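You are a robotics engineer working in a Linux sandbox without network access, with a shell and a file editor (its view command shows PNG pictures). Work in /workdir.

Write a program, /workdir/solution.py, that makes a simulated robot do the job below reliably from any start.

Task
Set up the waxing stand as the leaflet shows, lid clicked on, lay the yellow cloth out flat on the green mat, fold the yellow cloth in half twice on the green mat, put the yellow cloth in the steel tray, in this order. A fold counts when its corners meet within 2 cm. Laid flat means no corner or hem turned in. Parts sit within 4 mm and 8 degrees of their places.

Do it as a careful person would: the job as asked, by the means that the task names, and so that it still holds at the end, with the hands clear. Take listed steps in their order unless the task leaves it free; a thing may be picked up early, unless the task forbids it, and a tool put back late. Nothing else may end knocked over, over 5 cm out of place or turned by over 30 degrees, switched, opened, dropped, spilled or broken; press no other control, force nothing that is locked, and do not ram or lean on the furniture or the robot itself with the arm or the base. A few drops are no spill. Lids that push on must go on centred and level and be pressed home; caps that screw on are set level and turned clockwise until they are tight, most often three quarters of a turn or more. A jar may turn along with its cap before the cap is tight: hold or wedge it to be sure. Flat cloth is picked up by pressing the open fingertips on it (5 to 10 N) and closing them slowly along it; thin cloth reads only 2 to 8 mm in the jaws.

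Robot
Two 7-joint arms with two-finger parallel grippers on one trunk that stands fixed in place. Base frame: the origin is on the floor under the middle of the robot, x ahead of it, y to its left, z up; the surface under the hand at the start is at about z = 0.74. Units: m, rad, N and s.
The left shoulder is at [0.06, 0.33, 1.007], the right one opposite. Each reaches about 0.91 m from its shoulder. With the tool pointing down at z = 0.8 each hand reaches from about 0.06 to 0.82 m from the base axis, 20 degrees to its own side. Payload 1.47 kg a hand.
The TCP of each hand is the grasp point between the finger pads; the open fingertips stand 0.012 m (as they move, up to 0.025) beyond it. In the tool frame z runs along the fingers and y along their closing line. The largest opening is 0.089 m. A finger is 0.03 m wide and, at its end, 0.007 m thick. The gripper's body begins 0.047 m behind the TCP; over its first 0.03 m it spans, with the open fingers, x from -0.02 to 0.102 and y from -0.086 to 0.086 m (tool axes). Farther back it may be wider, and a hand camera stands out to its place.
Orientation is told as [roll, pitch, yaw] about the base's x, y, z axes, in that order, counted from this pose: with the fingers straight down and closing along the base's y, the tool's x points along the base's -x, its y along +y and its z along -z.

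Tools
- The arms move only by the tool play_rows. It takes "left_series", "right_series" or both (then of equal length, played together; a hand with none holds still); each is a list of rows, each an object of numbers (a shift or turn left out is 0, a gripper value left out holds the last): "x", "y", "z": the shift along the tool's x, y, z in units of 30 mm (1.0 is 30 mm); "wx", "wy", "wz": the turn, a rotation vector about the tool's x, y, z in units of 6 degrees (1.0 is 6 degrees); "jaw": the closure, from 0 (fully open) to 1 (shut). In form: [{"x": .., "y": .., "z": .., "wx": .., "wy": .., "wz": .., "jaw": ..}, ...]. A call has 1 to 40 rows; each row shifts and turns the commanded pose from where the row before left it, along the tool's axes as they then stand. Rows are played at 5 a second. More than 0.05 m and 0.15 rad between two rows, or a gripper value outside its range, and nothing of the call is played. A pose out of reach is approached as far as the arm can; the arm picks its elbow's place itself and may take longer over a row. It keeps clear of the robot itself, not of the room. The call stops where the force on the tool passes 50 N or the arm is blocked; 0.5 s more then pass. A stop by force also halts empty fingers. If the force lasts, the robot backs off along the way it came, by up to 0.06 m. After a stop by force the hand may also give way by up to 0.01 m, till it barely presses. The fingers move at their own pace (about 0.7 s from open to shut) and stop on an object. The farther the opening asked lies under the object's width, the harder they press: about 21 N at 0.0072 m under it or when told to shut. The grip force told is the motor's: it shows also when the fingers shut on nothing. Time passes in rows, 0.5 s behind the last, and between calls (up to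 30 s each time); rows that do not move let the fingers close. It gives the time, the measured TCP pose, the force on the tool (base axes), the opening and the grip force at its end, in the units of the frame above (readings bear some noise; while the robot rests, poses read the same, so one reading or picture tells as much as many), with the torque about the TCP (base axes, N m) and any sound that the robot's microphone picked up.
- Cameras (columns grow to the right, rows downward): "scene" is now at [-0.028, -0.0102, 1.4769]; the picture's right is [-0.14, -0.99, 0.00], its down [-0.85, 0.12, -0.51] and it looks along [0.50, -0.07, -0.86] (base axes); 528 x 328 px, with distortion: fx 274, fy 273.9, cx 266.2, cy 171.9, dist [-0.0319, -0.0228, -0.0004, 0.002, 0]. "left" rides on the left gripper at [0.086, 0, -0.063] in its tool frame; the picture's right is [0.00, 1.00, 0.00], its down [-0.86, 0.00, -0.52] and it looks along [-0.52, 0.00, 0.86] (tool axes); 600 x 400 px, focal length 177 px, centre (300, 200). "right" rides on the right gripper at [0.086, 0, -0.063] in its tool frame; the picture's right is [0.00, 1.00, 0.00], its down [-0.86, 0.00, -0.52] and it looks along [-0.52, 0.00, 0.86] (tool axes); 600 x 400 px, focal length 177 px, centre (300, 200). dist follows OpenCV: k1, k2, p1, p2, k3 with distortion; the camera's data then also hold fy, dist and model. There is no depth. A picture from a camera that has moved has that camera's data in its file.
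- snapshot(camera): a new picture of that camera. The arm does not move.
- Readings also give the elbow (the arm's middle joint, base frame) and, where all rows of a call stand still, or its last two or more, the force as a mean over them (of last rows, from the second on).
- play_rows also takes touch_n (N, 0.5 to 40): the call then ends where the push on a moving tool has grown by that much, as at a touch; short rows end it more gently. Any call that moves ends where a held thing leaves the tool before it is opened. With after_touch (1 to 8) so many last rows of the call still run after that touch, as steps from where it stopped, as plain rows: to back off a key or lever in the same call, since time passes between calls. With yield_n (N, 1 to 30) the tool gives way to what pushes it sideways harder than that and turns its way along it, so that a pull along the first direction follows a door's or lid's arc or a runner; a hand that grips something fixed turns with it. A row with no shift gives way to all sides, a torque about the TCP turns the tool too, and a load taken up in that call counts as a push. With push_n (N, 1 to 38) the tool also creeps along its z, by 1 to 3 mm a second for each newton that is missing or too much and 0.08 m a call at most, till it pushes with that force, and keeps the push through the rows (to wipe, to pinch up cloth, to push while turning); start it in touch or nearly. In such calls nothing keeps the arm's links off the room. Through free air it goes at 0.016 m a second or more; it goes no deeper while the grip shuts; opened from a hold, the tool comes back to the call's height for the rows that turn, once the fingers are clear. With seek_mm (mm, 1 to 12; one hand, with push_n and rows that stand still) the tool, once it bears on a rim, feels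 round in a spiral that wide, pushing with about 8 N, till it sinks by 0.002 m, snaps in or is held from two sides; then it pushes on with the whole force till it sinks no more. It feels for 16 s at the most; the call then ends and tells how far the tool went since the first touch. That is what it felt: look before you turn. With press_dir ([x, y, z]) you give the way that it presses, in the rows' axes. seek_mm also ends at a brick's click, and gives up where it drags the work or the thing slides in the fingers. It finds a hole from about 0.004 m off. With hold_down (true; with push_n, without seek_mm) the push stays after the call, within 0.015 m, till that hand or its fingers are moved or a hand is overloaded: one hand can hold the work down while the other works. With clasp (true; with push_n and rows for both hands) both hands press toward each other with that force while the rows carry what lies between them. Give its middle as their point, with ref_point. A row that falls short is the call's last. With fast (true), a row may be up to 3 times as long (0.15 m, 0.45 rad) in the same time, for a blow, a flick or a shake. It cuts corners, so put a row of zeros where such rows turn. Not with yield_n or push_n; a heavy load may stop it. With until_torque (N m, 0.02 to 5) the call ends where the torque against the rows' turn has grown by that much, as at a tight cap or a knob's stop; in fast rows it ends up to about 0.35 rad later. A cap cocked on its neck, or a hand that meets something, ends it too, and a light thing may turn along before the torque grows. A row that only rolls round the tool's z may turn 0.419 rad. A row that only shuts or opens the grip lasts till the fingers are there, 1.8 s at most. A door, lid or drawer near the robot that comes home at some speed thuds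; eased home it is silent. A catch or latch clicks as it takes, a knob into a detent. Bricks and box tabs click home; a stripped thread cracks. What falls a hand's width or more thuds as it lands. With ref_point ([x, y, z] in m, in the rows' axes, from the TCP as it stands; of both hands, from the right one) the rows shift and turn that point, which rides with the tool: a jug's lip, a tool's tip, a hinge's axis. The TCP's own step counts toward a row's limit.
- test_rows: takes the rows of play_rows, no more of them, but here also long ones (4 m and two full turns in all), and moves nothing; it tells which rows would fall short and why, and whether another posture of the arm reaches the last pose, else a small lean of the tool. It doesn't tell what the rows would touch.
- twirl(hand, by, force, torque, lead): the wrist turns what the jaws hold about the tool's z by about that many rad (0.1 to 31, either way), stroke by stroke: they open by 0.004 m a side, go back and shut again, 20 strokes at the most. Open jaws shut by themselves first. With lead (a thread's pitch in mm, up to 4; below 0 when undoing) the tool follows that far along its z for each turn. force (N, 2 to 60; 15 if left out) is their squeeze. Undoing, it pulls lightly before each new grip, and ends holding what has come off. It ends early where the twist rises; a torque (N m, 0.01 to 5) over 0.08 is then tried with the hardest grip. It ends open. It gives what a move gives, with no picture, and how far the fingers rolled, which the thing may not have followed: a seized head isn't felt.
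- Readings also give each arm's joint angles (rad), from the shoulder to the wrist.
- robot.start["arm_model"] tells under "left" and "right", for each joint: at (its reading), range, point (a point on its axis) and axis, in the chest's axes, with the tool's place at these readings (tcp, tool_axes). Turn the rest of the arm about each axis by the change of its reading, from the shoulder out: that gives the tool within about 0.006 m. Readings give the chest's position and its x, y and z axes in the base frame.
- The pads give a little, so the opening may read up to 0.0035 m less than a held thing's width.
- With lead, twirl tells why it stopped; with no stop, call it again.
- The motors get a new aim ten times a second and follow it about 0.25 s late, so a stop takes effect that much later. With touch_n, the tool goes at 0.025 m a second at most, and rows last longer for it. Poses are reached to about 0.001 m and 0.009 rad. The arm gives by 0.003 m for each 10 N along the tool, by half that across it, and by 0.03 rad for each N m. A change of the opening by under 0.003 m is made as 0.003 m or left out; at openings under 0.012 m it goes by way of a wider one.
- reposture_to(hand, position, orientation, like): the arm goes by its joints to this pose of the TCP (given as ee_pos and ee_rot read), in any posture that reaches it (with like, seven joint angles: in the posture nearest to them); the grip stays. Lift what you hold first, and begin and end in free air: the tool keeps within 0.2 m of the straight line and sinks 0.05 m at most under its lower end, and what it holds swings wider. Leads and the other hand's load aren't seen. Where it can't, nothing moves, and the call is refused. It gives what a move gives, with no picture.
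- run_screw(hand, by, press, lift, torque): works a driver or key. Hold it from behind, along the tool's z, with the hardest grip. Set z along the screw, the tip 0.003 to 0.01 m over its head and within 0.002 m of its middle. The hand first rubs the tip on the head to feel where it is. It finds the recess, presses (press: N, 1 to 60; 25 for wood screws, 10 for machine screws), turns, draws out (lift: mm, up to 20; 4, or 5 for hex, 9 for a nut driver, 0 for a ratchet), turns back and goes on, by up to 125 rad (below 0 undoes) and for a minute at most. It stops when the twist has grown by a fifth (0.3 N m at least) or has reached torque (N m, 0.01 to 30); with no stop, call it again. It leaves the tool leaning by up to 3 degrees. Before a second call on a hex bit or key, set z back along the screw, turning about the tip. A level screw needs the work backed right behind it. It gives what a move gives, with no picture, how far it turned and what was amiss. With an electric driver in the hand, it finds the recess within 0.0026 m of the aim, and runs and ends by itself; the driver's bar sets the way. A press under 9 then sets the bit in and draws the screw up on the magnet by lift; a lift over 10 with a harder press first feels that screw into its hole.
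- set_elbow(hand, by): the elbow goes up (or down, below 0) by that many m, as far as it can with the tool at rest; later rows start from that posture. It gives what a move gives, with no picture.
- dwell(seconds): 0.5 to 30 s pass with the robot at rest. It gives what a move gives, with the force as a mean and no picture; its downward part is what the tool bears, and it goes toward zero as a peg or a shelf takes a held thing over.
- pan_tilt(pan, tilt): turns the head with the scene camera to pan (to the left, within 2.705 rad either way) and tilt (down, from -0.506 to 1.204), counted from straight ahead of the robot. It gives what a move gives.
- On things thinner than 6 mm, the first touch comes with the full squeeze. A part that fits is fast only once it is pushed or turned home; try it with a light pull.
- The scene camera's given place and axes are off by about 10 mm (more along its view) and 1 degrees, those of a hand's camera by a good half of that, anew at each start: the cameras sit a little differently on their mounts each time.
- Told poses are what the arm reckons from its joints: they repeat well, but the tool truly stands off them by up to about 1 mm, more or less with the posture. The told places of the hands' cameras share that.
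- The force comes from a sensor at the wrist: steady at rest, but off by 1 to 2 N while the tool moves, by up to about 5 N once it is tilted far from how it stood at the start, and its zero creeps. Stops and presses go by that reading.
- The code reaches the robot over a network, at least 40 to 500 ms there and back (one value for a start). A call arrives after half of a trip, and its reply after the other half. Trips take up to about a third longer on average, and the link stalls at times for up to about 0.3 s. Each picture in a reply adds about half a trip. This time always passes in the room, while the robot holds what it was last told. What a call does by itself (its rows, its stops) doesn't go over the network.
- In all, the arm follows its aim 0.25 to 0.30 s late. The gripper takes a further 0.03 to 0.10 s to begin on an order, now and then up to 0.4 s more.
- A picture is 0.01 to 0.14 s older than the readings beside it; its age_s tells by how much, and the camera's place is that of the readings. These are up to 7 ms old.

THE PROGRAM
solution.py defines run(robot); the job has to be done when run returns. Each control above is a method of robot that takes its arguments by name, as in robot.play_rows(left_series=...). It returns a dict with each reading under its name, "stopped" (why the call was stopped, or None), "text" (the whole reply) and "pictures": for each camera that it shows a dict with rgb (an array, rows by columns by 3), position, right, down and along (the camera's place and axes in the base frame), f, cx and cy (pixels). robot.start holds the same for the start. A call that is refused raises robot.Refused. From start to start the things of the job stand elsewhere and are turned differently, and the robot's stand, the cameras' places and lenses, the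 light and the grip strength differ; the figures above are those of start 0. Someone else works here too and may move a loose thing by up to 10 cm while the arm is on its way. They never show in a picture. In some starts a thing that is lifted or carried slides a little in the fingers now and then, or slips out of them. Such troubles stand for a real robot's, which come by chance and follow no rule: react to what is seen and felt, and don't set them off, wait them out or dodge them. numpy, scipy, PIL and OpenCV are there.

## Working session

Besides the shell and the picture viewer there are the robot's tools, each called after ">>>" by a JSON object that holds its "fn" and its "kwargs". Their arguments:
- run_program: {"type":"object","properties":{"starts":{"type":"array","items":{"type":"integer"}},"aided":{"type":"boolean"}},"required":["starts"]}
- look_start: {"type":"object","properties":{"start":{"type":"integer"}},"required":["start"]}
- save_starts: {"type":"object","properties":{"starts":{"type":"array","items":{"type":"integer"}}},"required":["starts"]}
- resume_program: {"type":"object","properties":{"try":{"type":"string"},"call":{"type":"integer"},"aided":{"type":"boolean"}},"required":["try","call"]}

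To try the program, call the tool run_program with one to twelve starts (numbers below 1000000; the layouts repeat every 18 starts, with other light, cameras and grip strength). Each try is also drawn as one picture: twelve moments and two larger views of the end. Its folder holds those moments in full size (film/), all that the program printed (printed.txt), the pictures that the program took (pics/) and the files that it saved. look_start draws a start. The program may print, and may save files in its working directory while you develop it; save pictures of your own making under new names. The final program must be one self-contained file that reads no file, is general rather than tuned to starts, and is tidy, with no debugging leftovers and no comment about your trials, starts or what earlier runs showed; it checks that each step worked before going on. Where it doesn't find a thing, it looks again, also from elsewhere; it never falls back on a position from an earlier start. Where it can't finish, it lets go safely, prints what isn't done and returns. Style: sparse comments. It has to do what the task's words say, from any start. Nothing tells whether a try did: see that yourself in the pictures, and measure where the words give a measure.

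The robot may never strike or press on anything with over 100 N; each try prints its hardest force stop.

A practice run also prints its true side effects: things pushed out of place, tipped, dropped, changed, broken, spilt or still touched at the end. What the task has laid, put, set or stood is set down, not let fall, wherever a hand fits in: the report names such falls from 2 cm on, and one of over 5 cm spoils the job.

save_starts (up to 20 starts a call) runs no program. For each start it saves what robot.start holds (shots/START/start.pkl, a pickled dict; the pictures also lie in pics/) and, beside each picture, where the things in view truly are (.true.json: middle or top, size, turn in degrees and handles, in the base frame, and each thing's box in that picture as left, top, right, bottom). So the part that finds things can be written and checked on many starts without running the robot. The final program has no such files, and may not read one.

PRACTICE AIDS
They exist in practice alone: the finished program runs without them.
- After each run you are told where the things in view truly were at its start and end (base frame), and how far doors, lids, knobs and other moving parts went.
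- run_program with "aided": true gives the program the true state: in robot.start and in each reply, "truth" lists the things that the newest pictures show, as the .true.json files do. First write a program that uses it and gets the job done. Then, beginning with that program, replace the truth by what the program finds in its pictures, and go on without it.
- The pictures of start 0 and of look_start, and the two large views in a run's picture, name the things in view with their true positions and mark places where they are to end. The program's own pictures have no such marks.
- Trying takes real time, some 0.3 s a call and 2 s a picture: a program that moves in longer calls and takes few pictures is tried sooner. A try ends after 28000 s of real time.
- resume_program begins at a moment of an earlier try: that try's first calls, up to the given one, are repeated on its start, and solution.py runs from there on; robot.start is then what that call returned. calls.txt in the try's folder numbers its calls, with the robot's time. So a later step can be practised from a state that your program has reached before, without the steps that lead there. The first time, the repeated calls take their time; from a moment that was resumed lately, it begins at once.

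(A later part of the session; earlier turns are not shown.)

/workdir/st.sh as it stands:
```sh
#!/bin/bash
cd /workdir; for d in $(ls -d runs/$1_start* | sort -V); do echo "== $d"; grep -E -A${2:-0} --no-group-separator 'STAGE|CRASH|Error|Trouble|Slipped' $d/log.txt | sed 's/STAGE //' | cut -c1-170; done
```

```bash
cd /workdir; ./st.sh 072
```

```text
== runs/072_start1
 253.2 #109 rough open 0.7 [192, 299, 270, 231, 352, 343] xy  z [13, 1, 0, 0]
 315.4 #136 spread open 0.98 [315, 313, 315, 306, 447, 436] xy  z [0, 2, 0, 9]
== runs/072_start3
 251.7 #117 rough open 0.42 [106, 167, 194, 158, 129, 264] xy  z [16, 6, 10, 10]
 414.9 #191 rough open 0.69 [288, 173, 244, 182, 275, 357] xy  z [3, 19, 0, 5]
 468.1 #218 spread open 0.86 [269, 252, 240, 302, 349, 399] xy  z [2, 1, 0, 6]
 518.1 #242 spread open 0.8 [263, 224, 216, 285, 312, 377] xy  z [3, 3, 0, 3]
== runs/072_start4
 151.2 #82 slipped the cloth slipped out of the fingers
 282.7 #154 rough open 0.61 [135, 244, 177, 220, 264, 292] xy  z [7, 2, 6, 0]
 332.5 #183 spread open 0.87 [300, 312, 314, 248, 393, 434] xy  z [5, 0, 0, 2]
 380.9 #210 spread open 0.89 [284, 307, 316, 282, 408, 432] xy  z [8, 4, 0, 1]
== runs/072_start9
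 138.8 #70 slipped the cloth slipped out of the fingers
 282.6 #146 rough open 0.49 [180, 111, 186, 135, 210, 230] xy  z [2, 3, 2, 5]
 302.1 #154 slipped the hands are in the way of each other
== runs/072_start10
 190.7 #88 rough open 0.46 [121, 205, 242, 148, 206, 264] xy  z [3, 0, 6, 4]
 378.6 #173 rough open 0.7 [177, 210, 247, 286, 321, 324] xy  z [0, 3, 11, 6]
 429.5 #199 spread open 0.96 [309, 297, 300, 305, 422, 434] xy  z [10, 0, 18, 8]
== runs/072_start13
 214.5 #108 rough open 0.65 [210, 279, 270, 218, 341, 344] xy  z [20, 0, 0, -1]
 295.0 #148 spread open 0.94 [317, 301, 315, 296, 441, 429] xy  z [0, 5, 0, 4]
 331.7 #169 spread missed open 0.94 [303, 289, 311, 297, 437, 412] xy  z [0, 0, 0, 4]
== runs/072_start17
 180.1 #86 rough open 0.74 [178, 308, 263, 234, 341, 347] xy  z [6, 0, 0, -1]
 229.0 #111 spread open 0.97 [300, 316, 318, 308, 442, 436] xy  z [0, 0, 0, 3]
 281.9 #138 spread open 0.93 [311, 315, 299, 296, 446, 417] xy  z [0, 0, 0, 2]
```

```bash
cd /workdir; ls; ls dev; wc -l dev/*.py; cat mk.sh; cat dev/run_flat.py
```

```text
__pycache__
at.py
crop.py
dev
last.sh
lg.sh
mk.sh
mont.py
pics
pr.sh
runs
shots
solution.py
st.sh
start0
sv.py
sv.sh
v
base0.py
cal29.py
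cam.py
cloth.py
cloth_v1.py
cloth_v2.py
dbg.py
lay.py
log.py
motion.py
mounts.pkl
off.py
run_cloth.py
run_flat.py
run_spread.py
run_stand.py
run_var.py
run_x.py
site.py
stand.py
sum.py
t_cal.py
t_over.py
t_parts.py
t_tray.py
variant
vision.py
    77 dev/base0.py
    21 dev/cal29.py
     6 dev/cam.py
   548 dev/cloth.py
   452 dev/cloth_v1.py
   521 dev/cloth_v2.py
   121 dev/dbg.py
    13 dev/lay.py
    80 dev/log.py
   224 dev/motion.py
    16 dev/off.py
    29 dev/run_cloth.py
    19 dev/run_flat.py
    23 dev/run_spread.py
     7 dev/run_stand.py
     6 dev/run_var.py
    14 dev/run_x.py
   180 dev/site.py
   314 dev/stand.py
    17 dev/sum.py
    38 dev/t_cal.py
    21 dev/t_over.py
    22 dev/t_parts.py
    17 dev/t_tray.py
   232 dev/vision.py
  3018 total
#!/bin/bash
cd /workdir; cat dev/motion.py dev/vision.py dev/site.py dev/stand.py $(ls dev/cloth.py 2>/dev/null) dev/log.py > solution.py; cat >> solution.py
python3 -m py_compile solution.py
@guarded
def run(robot):
    b=Body(robot);site=Site(b)
    site.find_mat();log('mat',site.mat)
    views=site.study_mat('left');site.note_leaflet(views);site.park('left')
    site.study_mat('right');site.park('right');checkpoint(site,'calibrated');log(site.mat,site.leaflet)
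    c=Cloth(site)
    for attempt in range(2):
        try:
            if not c.open_up():
                log('STAGE open_up failed'); c.put_down(); continue
            seen=c.survey();stage('rough')
            for i in range(2):
                if seen.share<0.5 or seen.share>0.97: break
                ok=c.spread(seen)
                seen=c.survey();stage('spread' if ok else 'spread missed')
            if seen.share>0.9: break
        except Slipped as e:
            log('STAGE slipped',e); c.put_down()
```

```bash
cd /workdir; cat dev/cloth.py
```

```text
CLOTH = 0.316
LYING = MAT_TOP + 0.002
SHUT = fingertip(0)
CORNERS = np.array([[1, -1], [1, 1], [-1, 1], [-1, -1]])


class Slipped(Trouble):
    pass


def across(v):
    return np.array([-v[1], v[0]])


def swung(pose, lean):
    """The pose leaned further about the shut fingertips."""
    leaned = Pose(pose.p, pose.yaw, pose.lean + lean)
    return leaned.shifted(SHUT * (pose.R[:, 2] - leaned.R[:, 2]))


def hands_apart(poses, width=0.003):
    return clearance(poses['left'], width, hand_points(poses['right'], width))


class Silhouette:
    """The largest yellow patch around a point, as seen from above."""

    def __init__(self, views, centre, half, z=LYING, cell=0.001, least=0.35):
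        plan = self.plan = Plan(centre - half, centre + half, cell)
        total = weights = 0
        for view in views:
            laid = plan.of(view, view.tone('yellow'), z)
            weight = np.isfinite(laid) / np.linalg.norm(level(plan.xy, z) - view.position, axis=-1) ** 8
            total, weights = total + weight * np.nan_to_num(laid), weights + weight
        image = cv2.GaussianBlur((total / np.maximum(weights, 1e-9)).astype(np.float32), (0, 0), 1)
        labels, count = ndimage.label(ndimage.binary_opening(image > least, iterations=2))
        self.mask = ndimage.binary_fill_holes(labels == 1 + np.argmax(np.bincount(labels.ravel(), minlength=2)[1:]))
        self.share = self.mask.sum() * (cell / CLOTH) ** 2
        if self:
            self.mask |= ndimage.binary_dilation(self.mask, iterations=4, mask=image > least)
            edge = max(cv2.findContours(self.mask.astype(np.uint8), cv2.RETR_EXTERNAL, cv2.CHAIN_APPROX_NONE)[0], key=len)
            self.points, self.edge = plan.xy[self.mask], plan.xy[edge[:, 0, 1], edge[:, 0, 0]]
            self.centre = self.points.mean(0)
            self.whole = not (ndimage.binary_dilation(self.mask, iterations=2) & (weights == 0)).any()

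    def __bool__(self):
        return bool(self.share > 0.03)

    def thickest(self):
        depth = ndimage.distance_transform_edt(self.mask)
        return self.plan.xy[np.unravel_index(depth.argmax(), depth.shape)]

    def tip(self, way, within=0.05):
        """The point that lies farthest that way, and the direction from it into the cloth."""
        reach = self.edge @ unit(way)
        tip = self.edge[reach > reach.max() - 0.0015]
        tip = tip[np.linalg.norm(tip - tip[len(tip) // 2], axis=1) < 0.02].mean(0)
        return tip, unit(self.points[np.linalg.norm(self.points - tip, axis=1) < within].mean(0) - tip)

    def crossing(self, point, way, within=0.02):
        """Where the outline is met from the point, going that way."""
        beside = self.edge[np.abs((self.edge - point) @ across(way)) < within]
        reach = (beside - point) @ way
        return point + way * np.median(reach[reach > reach.max() - 0.03])

    def line(self, a, b, begin, end):
        """A straight fit to the outline beside that part of the way from a to b, as a point and a direction."""
        way = unit(b - a)
        along, off = (self.edge - a) @ way, (self.edge - a) @ across(way)
        use = (along > begin) & (along < end) & (np.abs(off) < 0.035)
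        if use.sum() < 10:
            return a, way
        slope, offset = np.polyfit(along[use], off[use], 1)
        return a + offset * across(way), unit(way + slope * across(way))

    def corners(self, yaw=0.0, begin=0.02, end=0.08):
        """The four tips, anticlockwise from the far right, and where the hems beside them would meet."""
        tips = np.array([self.tip(turned(way, yaw))[0] for way in CORNERS])
        meets = []
        for i, tip in enumerate(tips):
            (p, u), (q, v) = (self.line(tip, tips[(i + k) % 4], begin, end) for k in (1, -1))
            meet = p + u * ((q - p) @ across(v)) / np.copysign(max(abs(u @ across(v)), 0.3), u @ across(v))
            meets.append(meet if np.linalg.norm(meet - tip) < 0.04 else tip)
        return tips, np.array(meets)


class Pinch:
    """The pads land on two points; the second stays where it is, unless they are to meet half way."""

    def __init__(self, outer, inner, yaw=None, centred=False, lean=0.0, step=0.0):
        self.way, self.width = unit(inner - outer), np.linalg.norm(inner - outer)
        self.middle, self.yaw, self.lean, self.step = (outer + inner) / 2, yaw, lean, step
        self.shift = 0 if centred else self.width / 2

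    @staticmethod
    def inside(point, inward, begin, end, yaw=None, centred=False, lean=0.0, step=0.0):
        return Pinch(point + begin * inward, point + end * inward, yaw, centred, lean, step)


class Cloth:
    """Handles the cloth with both hands."""

    def __init__(self, site):
        self.site, self.body = site, site.body
        self.tray = None
        self.centre = site.mat[:2] + [np.interp(site.mat[0], (0.42, 0.58), (0.015, -0.015)), -0.008]

    def spot(self, ahead, aside, z):
        return at(self.centre + [ahead, aside], z)

    def aside(self, hand):
        side = SIDE[hand]
        y = side * max(0.42, side * self.centre[1] + 0.42)
        self.site.travel(hand, Pose([0.36, y, 1.05], side * 1.6), floor=0.92)

    def look_at(self, hand, point, height=0.2, yaw=None, half=0.2, **options):
        view = self.site.look_from(hand, at(point, MAT_TOP + height), yaw, jaw=1)
        return Silhouette([view], np.asarray(point[:2]), half, **options)

    def survey(self):
        """Both hands look at their halves of the mat."""
        mat = self.site.mat
        self.bring({h: Pose(at(mat[:2] + [0.05 - 0.1 * mat[0], side * 0.16], 0.945), side * np.pi / 2, (0, -side * 0.18))
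                    for h, side in SIDE.items()}, jaw=1)
        seen = Silhouette([self.site.look(h) for h in HANDS], mat[:2], 0.25)
        if seen:
            tips, meets = seen.corners()
            log('survey', round(seen.share, 3), seen.whole, 'blunt', (np.linalg.norm(tips - meets, axis=1) * 1000).round(), 'sides', (np.linalg.norm(tips - np.roll(tips, -1, 0), axis=1) * 1000).round()); cloth_truth(); show(seen, *tips, *meets)
        return seen

    def bring(self, poses, jaw=None, floor=0.81):
        """Takes empty hands to their poses; together if the way is clear."""
        site, body = self.site, self.body
        if len(poses) == 2:
            routes = {h: [drawn_in(h, p.raised(max(p.p[2], floor))) for p in (body.aim[h], goal)] + [goal] for h, goal in poses.items()}
            tracks, cloud = body.steps(routes, 0.05), site.cloud()
            if all(hands_apart(dict(zip(tracks, pair)), 0.06) > 0.015 and
                   all(site.room(p, 0.06, cloud) > 0.008 and stretch(h, p) > 0.135 for h, p in zip(tracks, pair))
                   for pair in zip(*tracks.values())) and body.follow(routes, jaw=jaw, rest=2):
                return [site.tuck(h) for h in poses]
        for hand in sorted(poses, key=lambda h: -site.room(poses[h], OPENING, site.other_hand(h))):
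            if not site.travel(hand, poses[hand], floor, jaw.get(hand) if isinstance(jaw, dict) else jaw):
                site.travel(hand, poses[hand], floor + 0.05)

    @staticmethod
    def touching(hand, point, yaw, width, z, least=0.0):
        """The pose that has the fingertips' lowest edge at the point, leaning across the jaws if the reach needs it."""
        way = heading(yaw) * np.sign(np.cos(yaw - azimuth(hand, point)))
        for lean in np.arange(least, 0.7, 0.02):
            pose = Pose(at(point, z), yaw, lean * way)
            low = fingertip(width) * pose.R[:, 2] - 0.015 * at(way * np.cos(lean) * min(0.7, 8 * lean), np.sin(lean))
            pose = pose.shifted(-low)
            if stretch(hand, pose.shifted(0.04 * UP)) < ARM_SPAN:
                break
        return pose

    def pinch_pose(self, hand, pinch, z, cloud):
        options = []
        for turn in (-np.pi / 2, np.pi / 2):
            yaw = own_yaw(hand, pinch.middle, bearing(pinch.way) + turn)
            pose = self.touching(hand, pinch.middle, yaw, pinch.width, z, pinch.lean)
            pose = swung(pose, pinch.step / (pinch.width + 0.007) * pinch.way)
            wish = self.body.aim[hand].yaw if pinch.yaw is None else pinch.yaw
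            cost = strain(hand, pose) + abs(yaw - wish) * (0.2 if pinch.yaw is None else 2)
            options.append((cost + 500 * max(0, 0.01 - self.site.room(pose, pinch.width, cloud)), turn, pose))
        return min(options)[2]

    def press(self, poses, jaws, push):
        """Sets the fingertips down on the cloth."""
        body = self.body
        self.bring({h: p.shifted(0.04 * UP) for h, p in poses.items()}, jaws)
        body.follow({h: [p] for h, p in poses.items()}, step=0.02, rest=1)
        self.bear(jaws, push)

    def bear(self, jaws, push):
        for _ in range(3):
            self.slide({h: self.body.aim[h] for h in jaws}, {h: [jaw] * 5 for h, jaw in jaws.items()}, push)
            if all(self.body.force(h)[2] > push / 2 for h in jaws):
                break

    def slide(self, goals, jaws, push):
        """Moves the hands along the table and their jaws through the given closures, pressing all the while."""
        body, series = self.body, {}
        for hand, goal in goals.items():
            rows = body.rows_through([body.aim[hand].toward(goal, t) for t in np.linspace(0, 1, len(jaws[hand]) + 1)])
            series[hand + '_series'] = [dict(row, jaw=float(j)) for row, j in zip(rows + [{}] * 2, np.pad(jaws[hand], (0, 2), 'edge'))]
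        way = {'press_dir': [float(v) for v in -body.aim[hand].R[2]]} if len(goals) == 1 else {}
        body.call('play_rows', **series, push_n=push, **way)
        body.aim.update({h: body.pose(h) for h in goals})

    def drag(self, shifts, jaws, push):
        self.slide({h: self.body.aim[h].shifted(at(shift, 0)) for h, shift in shifts.items()}, jaws, push)

    def imbalance(self, hand):
        """Where the load lies between the pads, from -1 to 1 along the tool's y."""
        body, R = self.body, self.body.aim[hand].R
        force, torque = body.force(hand) @ R, np.array(body.state[hand + '_torque']) @ R
        return float(np.clip((torque[0] + SHUT * force[1]) / min(force[2], -1) / (body.width(hand) / 2 + 0.0035), -1, 1))

    def level_pads(self, jaws, push):
        """Rocks the hands till both pads bear: one that only hovers doesn't take the cloth along."""
        aim = self.body.aim
        for gain in (0.022, 0.018, 0.018, 0.015, 0.015):
            off = {h: self.imbalance(h) for h in jaws}
            log('  imbalance', np.array(list(off.values())).round(2), [self.body.force(h)[2] for h in jaws])
            if max(map(abs, off.values())) < 0.25:
                break
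            self.slide({h: swung(aim[h], gain * o * abs(o) ** 0.5 * aim[h].R[:2, 1]) for h, o in off.items()},
                       {h: [j] * 2 for h, j in jaws.items()}, push)

    def rise(self, hands, by=0.04, **options):
        self.body.follow({h: [drawn_in(h, self.body.aim[h].shifted(by * UP))] for h in hands}, step=0.02, **options)

    def pinch(self, pinches, push=7, top=LYING):
        """Pinches up the cloth and lifts it a little; tells whether each of the hands has it."""
        poses, cloud = {}, self.site.cloud()
        for hand, pinch in pinches.items():
            other = [self.site.other_hand(hand)] * (len(pinches) == 1) + [hand_points(p, pinch.width) for p in poses.values()]
            poses[hand] = self.pinch_pose(hand, pinch, top + 0.004, np.concatenate([cloud] + other))
        if len(poses) == 2 and hands_apart(poses, pinch.width) < 0.008:
            log('too close')
            return False
        self.press(poses, {h: jaw_for(p.width) for h, p in pinches.items()}, push)
        return self.gather(pinches, push)

    def close(self, pinches, push):
        jaws = {h: jaw_for(p.width) for h, p in pinches.items()}
        if not any(p.step for p in pinches.values()):
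            self.level_pads(jaws, push)
        self.drag({h: p.shift * p.way for h, p in pinches.items()}, {h: np.linspace(j, 1, 9)[1:] for h, j in jaws.items()}, push)
        log('pinched', [(self.body.aim[h].p, self.body.aim[h].lean.round(2), self.body.width(h)) for h in pinches])
        for _ in range(2):
            self.rise(pinches, 0.012, jaw=1, rest=2)
            if all(self.body.width(h) < 0.004 for h in pinches):
                break
        log('lifted', [self.body.width(h) for h in pinches]); cloth_truth()

    def gather(self, pinches, push):
        """Closes the pads along the cloth; a hand that has too little of it gathers more at the same place."""
        body = self.body
        self.close(pinches, push)
        for _ in range(2):
            weak = {h: Pinch.inside(body.aim[h].p[:2], p.way, -0.016, 0.016, centred=True)
                    for h, p in pinches.items() if body.width(h) < 0.0014}
            if weak:
                jaws = {h: jaw_for(p.width) for h, p in weak.items()}
                body.grip(weak, [jaw_for(0.032)] * 2)
                self.rise(weak, -0.007)
                self.bear(jaws, push)
                self.close(weak, push)
        return self.holding(*pinches)

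    def holding(self, *hands):
        return all(self.body.width(h) > 0.001 for h in hands)

    def carry(self, routes, step=0.03, **options):
        body = self.body
        for leg in zip(*routes.values()):
            for _ in range(3):
                arrived = body.follow({h: [p] for h, p in zip(routes, leg)}, step=step, **options)
                if not self.holding(*routes):
                    raise Slipped('the cloth slipped out of the fingers')
                for hand in routes:
                    self.site.tuck(hand)
                if arrived:
                    break

    @staticmethod
    def held(hand, point, yaw):
        return reaching(hand, point, yaw, most=1.2)

    def let_go(self, *hands):
        self.body.grip(hands, [jaw_for(0.03)] * 2)
        self.rise(hands, 0.06)

    def find(self):
        """Looks for the cloth with the head; gives a point on it."""
        site = self.site
        for pan, tilt in ((-0.35, 0.95), (0, 1.0), (-0.7, 0.9), (0.4, 0.9)):
            self.body.call('pan_tilt', pan=pan, tilt=tilt)
            seen = Silhouette([site.look('scene')], site.mat[:2] + [0, -0.1], 0.55, TABLE + 0.025, 0.004, 0.5)
            if seen.share > 0.06:
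                return seen.thickest()
        raise Trouble('the yellow cloth is not to be seen')

    def view_heap(self):
        """Finds the cloth, and at first the tray that it lies in."""
        site, point = self.site, self.find()
        for attempt in range(4):
            view = site.look_from('right', at(point, 1.08 + 0.03 * attempt), jaw=1, behind=0.06)
            for place in TRAY.search([view], point - 0.12, point + 0.12) if self.tray is None else []:
                self.tray = place
            seen = Silhouette([view], point, 0.27, TABLE + 0.015, least=0.45)
            if seen and seen.whole and self.tray is not None:
                break
            point = seen.centre if seen else self.find()
        if not seen:
            raise Trouble('the yellow cloth is not to be seen')
        return seen

    def over_rim(self, point):
        """How far the point lies outside the tray's rim, and the way along the rim there."""
        local = turned(point - self.tray[:2], -self.tray[2])
        return np.abs(local).max() - 0.109, heading(self.tray[2] + np.pi / 2 * (abs(local[0]) > abs(local[1])))

    def take_heap(self):
        """Takes the cloth with the right hand by the tip that sticks out most."""
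        for attempt in range(5):
            seen = self.view_heap()
            middle = self.tray[:2] if self.over_rim(seen.centre)[0] < 0 else seen.centre
            tip, inward = seen.tip(max(seen.edge - middle, key=np.linalg.norm), 0.06)
            place = tip + (0.038 + 0.012 * attempt) * inward
            outside, along = self.over_rim(place)
            log('heap', self.tray, tip, inward, place, outside, seen.whole); show(seen, tip, place)
            if self.pinch({'right': Pinch.inside(place, along if abs(outside) < 0.04 else across(inward), -0.022, 0.022, -np.pi, True)},
                          top=TABLE + 0.03):
                return
            self.let_go('right')
        raise Trouble('the cloth could not be picked up')

    def trail(self, end, low):
        """Lets the cloth hang from the right hand and draws it out over the mat, to the right."""
        here, ahead = self.body.aim['right'], np.interp(self.centre[0], (0.4, 0.65), (0.04, -0.1))
        start, end = self.spot(ahead, 0.13, 1.19), self.spot(ahead, end, low)
        way = [at((here.p + start) / 2 if here.p[1] > self.centre[1] - 0.2 else here.p, start[2]), start]
        way += list(np.linspace(start - 0.06 * UP, end, 4))
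        yaws = np.interp(range(len(way)), (0, 1), (here.yaw, -np.pi))
        self.carry({'right': [self.held('right', p, yaw) for p, yaw in zip(way, yaws)]}, step=0.04)
        log('trailed'); cloth_truth()
        return end[:2]

    def take_tip(self, way, above, yaw):
        """Pinches a single layer by the tip that points that way, with the left hand."""
        for depth in (0.042, 0.056, 0.07):
            seen = self.look_at('left', above, 0.22, yaw)
            if not seen:
                return False
            tip, inward = seen.tip(way, 0.06)
            log('tip', tip, inward); show(seen, tip)
            pinch = Pinch.inside(tip + depth * inward, across(inward), -0.02, 0.02, yaw, centred=True)
            if self.pinch({'left': pinch}) and (self.body.width('left') < 0.00225 or depth > 0.06):
                return True
            self.let_go('left')
        return False

    def pair(self, ahead, z, gap, yaws):
        return {h: [self.held(h, self.spot(ahead, side * gap / 2, z), yaws[h])] for h, side in SIDE.items()}

    def tension(self):
        return (self.body.force('right') - self.body.force('left'))[1] / 2

    def hang(self, ahead, depth, apart, yaws):
        """Lifts the cloth till it hangs taut between the hands; gives their height and distance."""
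        body, top = self.body, MAT_TOP + SHUT + depth + 0.015
        here = {h: body.aim[h] for h in HANDS}
        gap = np.clip(np.linalg.norm(here['left'].p - here['right'].p) - 0.015, 0.15, apart)
        there = self.pair(ahead, top, gap, yaws)
        for turn in (0.5, 1, 0):
            half = {h: self.held(h, (here[h].p + there[h][0].p) / 2 + 0.03 * UP, here[h].toward(there[h][0], turn).yaw) for h in HANDS}
            room = min(hands_apart(dict(zip(HANDS, pair))) for pair in zip(*body.steps({h: [half[h]] + there[h] for h in HANDS}, 0.05).values()))
            if room > 0.008:
                break
        else:
            raise Slipped('the hands are in the way of each other')
        self.carry({h: [half[h]] + there[h] for h in HANDS}, rest=2)
        slack, trace = self.tension(), []
        while gap < apart - 0.001:
            gap = min(apart, gap + 0.009)
            self.carry(self.pair(ahead, top, gap, yaws), rest=2)
            trace.append(round(self.tension() - slack, 1))
            if self.tension() > slack + 1.2:
                gap -= 0.006
                break
        log('hanging', round(gap, 3), 'room', round(room, 3), round(slack, 1), trace); cloth_truth()
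        return top, gap

    def lay(self, begin, end, depth, apart, yaws, low=0.825):
        begin, end = np.clip([begin, end], 0.23 - self.centre[0], [0.88, 0.9] - self.centre[0])
        top, gap = self.hang(begin, depth, apart, yaws)
        for share in (0, 0.5, 1):
            self.carry(self.pair(begin + share * (end - begin), top - 0.025 + share * (low - top + 0.025), gap, yaws))
        log('laid'); cloth_truth()
        return gap

    def open_up(self):
        """From any state to lying roughly open, with two corners free at the near side."""
        self.aside('left')
        self.take_heap()
        hand, yaws = self.trail(-0.35, 0.84), {h: side * np.pi for h, side in SIDE.items()}
        if not self.take_tip([0, 1], hand + [0, 0.36], 4.7):
            return False
        self.lay(-0.19, 0.11, 0.27, 0.34, yaws)
        self.let_go('left')
        if not self.take_tip([-1, 0], self.spot(0.02, 0.02, 0), np.pi):
            return False
        self.lay(-0.19, 0.14, 0.31, 0.255, yaws)
        self.let_go(*HANDS)
        return True

    def spread(self, seen):
        """Lifts the cloth by its near corners, lays it down again and smooths out the pinches."""
        outer, inner, yaws = 0.014, 0.052, {'left': 0.25 * np.pi, 'right': -1.25 * np.pi}
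        if not self.pinch({h: Pinch.inside(*seen.tip([-1, side]), outer, inner, yaws[h]) for h, side in SIDE.items()}):
            self.let_go(*HANDS)
            return False
        end = inner / np.sqrt(2) - CLOTH / 2
        gap = self.lay(0.19, end + 0.025, CLOTH, -2 * end, yaws, low=0.8)
        self.carry(self.pair(end + 0.012, 0.79, gap, yaws))
        self.carry(self.pair(end + 0.024, 0.772, gap, yaws), step=0.006)
        self.bear({h: 1 for h in HANDS}, 4); cloth_truth('down')
        jaws = np.linspace(jaw_for(0.012), jaw_for(inner - outer), 8)
        self.drag({h: unit([-1, side]) * (inner - outer) / 2 for h, side in SIDE.items()}, {h: jaws for h in HANDS}, 4)
        cloth_truth('opened')
        self.drag({h: np.array([-0.024, side * 0.003]) for h, side in SIDE.items()}, {h: jaws[[-1] * 6] for h in HANDS}, 4)
        self.rise(HANDS)
        return True

    def square_up(self, seen):
        """Draws the corners to those of a true square, each pair of opposite ones together."""
        tips, meets = seen.corners()
        model, middle = CORNERS * CLOTH / 2, meets.mean(0)
        yaw = np.angle(np.sum(((meets - middle) @ [1, 1j]) * np.conj(model @ [1, 1j])))
        shifts = self.centre + np.clip(middle - self.centre, -0.015, 0.015) + turned(model, np.clip(yaw, -0.05, 0.05)) - meets
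        log('shifts', (shifts * 1000).round().tolist(), 'blunt', (np.linalg.norm(meets - tips, axis=1) * 1000).round())
        pairs = sorted(({'left': 1, 'right': 3}, {'left': 2, 'right': 0}), key=lambda p: np.linalg.norm(meets[p['left']] - meets[p['right']]))
        moved = False
        for pair in pairs:
            if max(np.linalg.norm(shifts[i]) for i in pair.values()) > 0.006:
                points = {h: meets[i] + 0.045 * unit(middle - meets[i]) for h, i in pair.items()}
                self.press({h: self.touching(h, p, azimuth(h, p) + SIDE[h] * (0.6 if np.linalg.norm(p - SHOULDER[h][:2]) < 0.66 else 3.14), 0, LYING + 0.004) for h, p in points.items()},
                           {h: 1 for h in HANDS}, 4)
                steps = int(max(np.linalg.norm(shifts[i]) for i in pair.values()) / 0.006) + 2
                self.drag({h: shifts[i] for h, i in pair.items()}, {h: [1] * steps for h in HANDS}, 4)
                self.rise(HANDS)
                moved = True
        return moved

    def fold_once(self, seen):
        tips, meets = seen.corners()
        middles = {'left': (meets[1] + meets[2]) / 2, 'right': (meets[0] + meets[3]) / 2}
        left = unit(middles['left'] - middles['right'])
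        pinches = {h: Pinch.inside(middles[h] - side * 0.014 * left, -across(left), -0.022, 0.022, side * 1.57, True) for h, side in SIDE.items()}
        if not self.pinch(pinches, push=6):
            self.let_go(*HANDS)
            return False
        gap, yaws = np.linalg.norm(self.body.aim['left'].p - self.body.aim['right'].p), {h: side * 1.57 for h, side in SIDE.items()}
        top, end = MAT_TOP + SHUT + CLOTH / 2 + 0.012, np.interp(self.centre[0], (0.42, 0.55), (0.12, 0.02))
        self.carry({h: [self.body.aim[h].raised(top)] for h in HANDS}, step=0.02)
        self.carry(self.pair(end - 0.19, top, gap, yaws), step=0.02, rest=3); cloth_truth('hang')
        self.carry(self.pair(end - 0.16, top - 0.035, gap, yaws), step=0.02)
        self.carry(self.pair(end, 0.774, gap, yaws), step=0.02)
        self.body.grip(HANDS, [jaw_for(0.02)])
        self.body.follow({h: [self.body.aim[h].shifted([0.04, 0, z]) for z in (0, 0.05)] for h in HANDS}, step=0.012)
        return True

    def shift(self, poses, way, *shifts, **options):
        self.carry({h: [self.leaning(h, p.shifted(d), way) for d in shifts] for h, p in poses.items()}, **options)

    @staticmethod
    def leaning(hand, pose, way):
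        for lean in np.arange(0, 0.6, 0.02):
            if stretch(hand, swung(pose, lean * way)) < ARM_SPAN:
                break
        return swung(pose, lean * way)

    def take_both_layers(self, hand, hem, ahead, back=0.026, lean=0.15):
        """The pads' far edges draw the upper hem back, then their near edges come down on the lower one."""
        body, pinch = self.body, Pinch.inside(hem, across(ahead), -0.022, 0.022, centred=True)
        jaws, point = {hand: jaw_for(pinch.width)}, hem + (0.022 - back) * ahead
        pose = Pose(at(point, LYING + 0.006 + fingertip(pinch.width)), own_yaw(hand, hem, bearing(ahead)))
        self.press({hand: swung(pose, -0.08 * ahead)}, jaws, 5)
        self.level_pads(jaws, 5)
        self.drag({hand: back * ahead}, {hand: [jaws[hand]] * 6}, 5)
        self.slide({hand: swung(body.aim[hand], (lean + 0.08) * ahead)}, {hand: [jaws[hand]] * 8}, 6)
        return self.gather({hand: pinch}, 7)

    def fold_again(self, seen, **options):
        body = self.body
        meets = seen.corners(begin=0.015, end=0.07)[1]
        hem, fold = (meets[2] + meets[3]) / 2, (meets[0] + meets[1]) / 2
        ahead = unit(fold - hem)
        hem, fold, left = seen.crossing(hem, -ahead), seen.crossing(fold, ahead), across(ahead)
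        near, far = HANDS if fold[1] < 0 and fold[0] > 0.6 or fold[1] < -0.15 else HANDS[::-1]
        log('fold 2', hem, fold, near)
        self.aside(far)
        held = self.take_both_layers(near, hem, ahead, **options)
        self.site.look(near)
        if held:
            self.carry({near: [swung(body.aim[near], 0.4 * ahead - body.aim[near].lean)]})
        if not (held and self.pinch({far: Pinch.inside(fold - 0.013 * ahead, left, -0.022, 0.022, SIDE[far] * np.pi, True)})):
            self.let_go(*HANDS)
            return False
        poses, left = {h: body.aim[h] for h in HANDS}, at(left, 0)
        base, end = poses[far].p[2], -0.08
        top = MAT_TOP + SHUT + CLOTH / 2 + 0.012 - base
        self.shift(poses, ahead, top * UP, step=0.02)
        self.shift(poses, ahead, top * UP + (end + 0.19) * left, step=0.02, rest=3); refresh(near); cloth_truth('hang')
        self.shift(poses, ahead, (top - 0.035) * UP + (end + 0.16) * left, (0.776 - base) * UP + end * left, step=0.02); cloth_truth('down')
        self.let_go(*HANDS)
        return True

    def find_tray(self):
        site, near = self.site, self.tray[:2]
        for height, within in ((1.06, 0.13), (1.14, 0.25)):
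            view = site.look_from('right', at(near, height), jaw=1, behind=0.06)
            for self.tray in TRAY.search([view], near - within, near + within):
                log('tray', self.tray, TRAY.last, [(t['centre'], t['yaw']) for t in true('steel tray')])
                return
        raise Trouble('the steel tray is not to be seen')

    def stow(self, seen, inner=0.032, step=0.004):
        """Takes the folded cloth by the middle of its last fold and lays it into the tray."""
        body, hand = self.body, 'right'
        meets = seen.corners(begin=0.015, end=0.07)[1]
        fold, hem = (meets[0] + meets[3]) / 2, (meets[1] + meets[2]) / 2
        inward = unit(hem - fold)
        fold, hem = seen.crossing(fold, -inward), seen.crossing(hem, inward)
        log('stow', fold, hem)
        if not self.pinch({hand: Pinch.inside(fold, inward, -0.014, inner, -np.pi, step=step)}, top=LYING + 0.004):
            self.let_go(hand)
            return False
        here = body.aim[hand]
        turn = wrap(self.tray[2] - bearing(inward), np.pi / 2)
        way, depth = -turned(inward, turn), CLOTH / 2 - inner + 0.01
        end, top = depth - CLOTH / 4, MAT_TOP + SHUT + depth + 0.012
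        self.carry({hand: [self.held(hand, at(here.p[:2] + 0.04 * k * inward, z), here.yaw) for k, z in ((0.7, top - 0.07), (1, top + 0.025))]}, step=0.02)
        refresh(hand); cloth_truth('hang')
        path = ((-0.2, top + 0.025), (-0.18, top), (-0.15, top - 0.03), (0, 0.78))
        self.carry({hand: [self.held(hand, at(self.tray[:2] + (end + s) * way, z), here.yaw + turn) for s, z in path]}, step=0.02)
        refresh(hand); cloth_truth('down')
        body.grip([hand], [jaw_for(0.03)])
        body.go(hand, *(drawn_in(hand, body.aim[hand].shifted(at(s * way, z))) for s, z in ((0.025, 0.008), (0.03, 0.07))), step=0.012)
        return True

    def put_down(self):
        """Lays whatever the hands still hold onto the mat."""
        body = self.body
        hands = [h for h in HANDS if self.holding(h) and body.width(h) < 0.015]
        for hand in HANDS:
            if hand not in hands:
                self.aside(hand)
        if hands:
            middle = np.mean([body.aim[h].p for h in hands], 0)
            body.follow({h: [self.held(h, body.aim[h].p - middle + self.spot(0.05, 0, z), body.aim[h].yaw) for z in (max(middle[2], 0.9), 0.8)]
                         for h in hands}, step=0.03)
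            self.let_go(*hands)
```

```bash
cd /workdir; cat dev/motion.py dev/log.py
```

```text
import copy

import numpy as np
import cv2
from scipy import ndimage
from scipy.optimize import least_squares
from scipy.spatial.transform import Rotation

HANDS = ('left', 'right')
SIDE = {'left': 1, 'right': -1}
SHOULDER = {h: np.array([0.06, 0.33 * s, 1.007]) for h, s in SIDE.items()}
FINGERS_DOWN = np.diag([-1.0, 1.0, -1.0])
OPENING = 0.089
ARM_SPAN = 0.63
UP = np.array([0.0, 0.0, 1.0])


class Trouble(Exception):
    pass


def rotvec(v):
    return Rotation.from_rotvec(v).as_matrix()


def heading(a):
    return np.array([np.cos(a), np.sin(a)])


def bearing(v):
    return float(np.arctan2(v[1], v[0]))


def wrap(a, period=2 * np.pi):
    return (a + period / 2) % period - period / 2


def unit(v):
    return np.asarray(v, float) / max(np.linalg.norm(v), 1e-9)


def at(xy, z):
    return np.array([xy[0], xy[1], z], float)


def jaw_for(width):
    return float(np.clip(1 - width / OPENING, 0, 1))


def fingertip(width):
    """How far the fingertips stand beyond the TCP."""
    return 0.012 + 0.013 * np.sqrt(max(0.0, 1 - (width / OPENING) ** 2))


def hand_boxes(width):
    """The gripper as boxes in the tool frame, each by two opposite corners; the first six are in its camera's view."""
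    pad, tip = width / 2, fingertip(width)
    half = np.array([[(-0.015, pad, tip - 0.04), (0.015, pad + 0.008, tip)],
                     [(-0.016, pad, tip - 0.065), (0.016, pad + 0.021, tip - 0.038)],
                     [(-0.02, pad * 0.8, -0.06), (0.02, 0.052 + 0.4 * width, tip - 0.056)]])
    rest = [[(-0.04, -0.056, -0.3), (0.04, 0.056, -0.045)], [(0.03, -0.025, -0.1), (0.115, 0.025, -0.052)],
            [(-0.06, -0.03, -0.12), (0, 0.03, -0.075)]]
    return np.sort(np.concatenate([half, half * [1, -1, 1], rest]), axis=1)


def box_corners(box):
    return np.array(np.meshgrid(*box.T)).reshape(3, -1).T


def hand_points(pose, width):
    """Points along the edges of the gripper's boxes."""
    points = []
    for box in hand_boxes(width):
        corners = box_corners(box)
        for i, j in zip(*np.nonzero(np.triu((corners[:, None] != corners).sum(-1) == 1))):
            points += list(np.linspace(corners[i], corners[j], 2 + int(np.linalg.norm(corners[i] - corners[j]) / 0.03)))
    return np.unique(points, axis=0) @ pose.R.T + pose.p


def clearance(pose, width, points):
    """The least distance of the gripper from a cloud of points."""
    local = ((points - pose.p) @ pose.R)[:, None]
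    boxes = hand_boxes(width)
    outside = np.maximum(boxes[:, 0] - local, local - boxes[:, 1])
    return float(np.min(np.linalg.norm(np.maximum(outside, 0), axis=-1) + np.minimum(outside.max(-1), 0)))


class Pose:
    """Place of the TCP, yaw (not wrapped) and lean: the way the fingers point off the plumb line, in rad."""

    def __init__(self, p, yaw, lean=(0.0, 0.0)):
        self.p, self.yaw, self.lean = np.array(p, float), float(yaw), np.array(lean, float)

    @property
    def R(self):
        return rotvec([self.lean[1], -self.lean[0], 0]) @ rotvec([0, 0, self.yaw]) @ FINGERS_DOWN

    @staticmethod
    def of(p, R, near):
        z = R[:, 2]
        lean = unit(z[:2]) * np.arccos(np.clip(-z[2], -1, 1))
        flat = rotvec([-lean[1], lean[0], 0]) @ R @ FINGERS_DOWN
        return Pose(p, near + wrap(bearing(flat[:2, 0]) - near), lean)

    def shifted(self, d):
        return Pose(self.p + d, self.yaw, self.lean)

    def raised(self, z):
        return Pose(at(self.p, z), self.yaw, self.lean)

    def toward(self, other, t):
        return Pose(self.p + t * (other.p - self.p), self.yaw + t * (other.yaw - self.yaw),
                    self.lean + t * (other.lean - self.lean))


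def azimuth(hand, p):
    return bearing(np.asarray(p)[:2] - SHOULDER[hand][:2])


def stretch(hand, pose):
    """Distance from shoulder to wrist that the pose takes."""
    z = pose.R[:, 2]
    a = pose.p - 0.247 * z - SHOULDER[hand]
    along = a @ z
    return float(np.hypot(along, np.linalg.norm(a - along * z) - 0.076))


def wrist_room(hand, p, yaw):
    """How far the last joint stays from its ends, in rad."""
    return np.pi - 0.09 - abs(SIDE[hand] * (yaw - azimuth(hand, p)) - np.pi)


def reaching(hand, p, yaw, way=None, most=0.9):
    """The pose at p that leans no more than the reach needs."""
    way = heading(azimuth(hand, p)) if way is None else way
    for lean in np.arange(0, most + 0.01, 0.02):
        pose = Pose(p, yaw, lean * way)
        if stretch(hand, pose) <= ARM_SPAN:
            break
    return pose


class Body:
    """Moves the arms and keeps the newest readings."""

    def __init__(self, robot):
        self.robot = robot
        self.state = dict(robot.start)
        self.aim = {h: self.pose(h) for h in HANDS}
        self.snaps = 0

    def call(self, name, **args):
        reply = getattr(self.robot, name)(**args)
        self.state.update({k: v for k, v in reply.items() if k != 'pictures'})
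        self.snaps += any(line.startswith('heard') and ('snap' in line or 'click' in line)
                          for line in reply['text'].splitlines())
        return reply

    def pose(self, hand):
        p = np.array(self.state[hand + '_ee_pos'])
        R = Rotation.from_euler('xyz', self.state[hand + '_ee_rot']).as_matrix() @ FINGERS_DOWN
        near = azimuth(hand, p) + SIDE[hand] * (self.state[hand + '_joint angles'][6] + np.pi)
        return Pose.of(p, R, near)

    def width(self, hand):
        return self.state[hand + '_gripper_width']

    def force(self, hand):
        return np.array(self.state[hand + '_force'])

    @staticmethod
    def rows_through(poses):
        rows = []
        for a, b in zip(poses, poses[1:]):
            shift = a.R.T @ (b.p - a.p) / 0.03
            turn = Rotation.from_matrix(a.R.T @ b.R).as_rotvec() / np.radians(6)
            rows.append(dict(zip(('x', 'y', 'z', 'wx', 'wy', 'wz'), map(float, (*shift, *turn)))))
        return rows

    def steps(self, routes, step):
        tracks = {h: [self.aim[h]] for h in routes}
        for leg in zip(*routes.values()):
            legs = {h: (tracks[h][-1], b) for h, b in zip(routes, leg)}
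            n = max(max(np.linalg.norm(b.p - a.p) / step,
                        np.hypot(b.yaw - a.yaw, np.linalg.norm(b.lean - a.lean)) / 0.135)
                    for a, b in legs.values())
            n = max(1, int(np.ceil(n - 1e-6)))
            for h, (a, b) in legs.items():
                tracks[h] += [a.toward(b, (i + 1) / n) for i in range(n)]
        return tracks

    def follow(self, routes, step=0.045, jaw=None, rest=0, **options):
        """Takes the hands through their lists of poses; tells whether they got to the end."""
        tracks = self.steps(routes, step)
        for track in tracks.values():
            track += [track[-1]] * rest
        count = len(next(iter(tracks.values()))) - 1
        for i in range(0, count, 40):
            series = {}
            for h, track in tracks.items():
                rows = series[h + '_series'] = self.rows_through(track[i:i + 41])
                closure = jaw.get(h) if isinstance(jaw, dict) else jaw
                if closure is not None:
                    rows[0]['jaw'] = float(closure)
            reply = self.call('play_rows', **series, **options)
            arrived = not reply['stopped']
            for h, track in tracks.items():
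                goal, now = track[min(i + 40, count)], self.pose(h)
                near = np.linalg.norm(now.p - goal.p) < 0.004 and np.linalg.norm(now.R - goal.R) < 0.06
                self.aim[h] = goal if near and not reply['stopped'] else now
                arrived = arrived and near
            if not arrived:
                return False
        return True

    def go(self, hand, *poses, **options):
        return self.follow({hand: poses}, **options)

    def grip(self, hands, closures, **options):
        rows = [{'jaw': float(c)} for c in closures]
        reply = self.call('play_rows', **{h + '_series': rows for h in hands}, **options)
        if 'push_n' in options:
            self.aim.update({h: self.pose(h) for h in hands})
        return reply


LOG = open('log.txt', 'w')
np.set_printoptions(precision=4, suppress=True, linewidth=200)
BODY = []
def log(*a):
    print('%6.1f' % (BODY[0].state['clock'] if BODY else 0), '#%d' % COUNT[0], *[str(x).replace('np.float64', '').replace('array', '').replace('\n ', '') if not isinstance(x, str) else x for x in a], file=LOG, flush=True)
COUNT = [0]
ELB = {}
def elbow_off(b, h):
    return float(SIDE[h] * (np.array(b.state[h + '_elbow'])[:2] - SHOULDER[h][:2]) @ heading(azimuth(h, b.state[h + '_ee_pos']) + np.pi / 2))
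_init, _call = Body.__init__, Body.call
def init(s, robot):
    _init(s, robot); BODY.append(s)
def call(s, name, **k):
    COUNT[0] += 1
    o = _call(s, name, **k)
    for h in HANDS:
        e = elbow_off(s, h)
        if abs(e) > 0.09 and abs(e - ELB.get(h, 0)) > 0.03: log('   elbow', h, round(e, 2), name)
        if abs(e - ELB.get(h, 0)) > 0.03: ELB[h] = e
    extra = [l for l in o['text'].split('\n') if l and not any(l.startswith(w) for w in ('clock', 'left_', 'right_', 'chest', 'head', 'left joints', 'right joints', 'pictures', 'taken'))]
    extra = [e for e in extra if 'changed by as much' not in e and 'stops so far' not in e and not (name == 'set_elbow' and 'out of reach' in e)]
    if extra: log('   >>', name, [e[:200] for e in extra])
    return o
Body.__init__, Body.call = init, call
def true(name):
    return [t for t in BODY[0].state.get('truth', []) if name in t['name']]
def truth(stand, part, tag):
    b = BODY[0]
    if 'truth' not in b.state: return
    if tag != 'set': b.call('snapshot', camera='left')
    key = {'pot': 'wax pot', 'billet': 'sample billet'}.get(part.name, part.name.split()[-1])
    T = true(key)
    if T:
        p = b.pose('left').p
        t = min(T, key=lambda t: np.linalg.norm(t['centre'] - p))
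        s = stand.seat(part.seat)
        log('   TRUE', tag, part.name, 'rel tcp', ((t['centre'] - p) * 1000).round(1), 'rel seat', ((t['centre'][:2] - s[:2]) * 1000).round(1), 'z', t['foot_top_z'], 'tilt', t['tilt'], 'yaw', round(np.degrees(wrap(np.radians(t['yaw']) - s[2], np.pi))))
import pickle
def own():
    c = true('yellow cloth')
    return np.array(c[0]['own_corners']) if c else None
def cloth_truth(tag=''):
    c = true('yellow cloth')
    if c:
        o = own()
        log('   TRUE', tag, c[0]['own_corners'], 'open', c[0]['lies_open'], 'top', c[0]['top_z'], 'd01 12 23 30 02 13', [round(1000 * np.linalg.norm(o[i] - o[j])) for i, j in ((0, 1), (1, 2), (2, 3), (3, 0), (0, 2), (1, 3))])
SHOWN = [0]
def show(seen, *points):
    im = np.repeat(seen.mask[..., None].astype(np.uint8) * 120, 3, 2)
    def px(p): return tuple(int(v) for v in np.rint((np.asarray(p)[:2] - seen.plan.xy[0, 0]) / seen.plan.cell)[::-1])
    for p in points: cv2.circle(im, px(p), 4, (0, 255, 0), 1)
    if own() is not None:
        for p in own(): cv2.circle(im, px(p), 3, (0, 0, 255), -1)
    SHOWN[0] += 1
    cv2.imwrite('sil_%02d.png' % SHOWN[0], im[::-1, ::-1])
def checkpoint(site, tag):
    pickle.dump({k: v for k, v in vars(site).items() if k != 'body'}, open('site.pkl', 'wb'))
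    log('CHECKPOINT', tag)
def resume(robot, run):
    b = Body(robot); site = Site(b)
    vars(site).update(pickle.load(open(f'/workdir/runs/{run}/site.pkl', 'rb')))
    return b, site, Cloth(site)
def refresh(cam='scene'):
    BODY[0].call('snapshot', camera=cam)
def guarded(f):
    def run(robot):
        try: f(robot)
        except Exception:
            import traceback; log('CRASH', traceback.format_exc()[-700:])
    return run
def variant():
    n = int(open('/workdir/dev/variant').read()); open('/workdir/dev/variant', 'w').write(str(n + 1)); log('VARIANT', n); return n
def stage(tag):
    c = true('yellow cloth')
    if c:
        o = own(); D = lambda i, j, n=3: round(1000 * np.linalg.norm((o[i] - o[j])[:n]))
        P = [(0, 1), (1, 2), (2, 3), (3, 0), (0, 2), (1, 3)]
        log('STAGE', tag, 'open', c[0]['lies_open'], [D(*p) for p in P], 'xy', [D(*p, 2) for p in P] if tag in ('fold1', 'fold2', 'tray') else '', 'z', ((o[:, 2] - 0.744) * 1000).round().astype(int).tolist())
```

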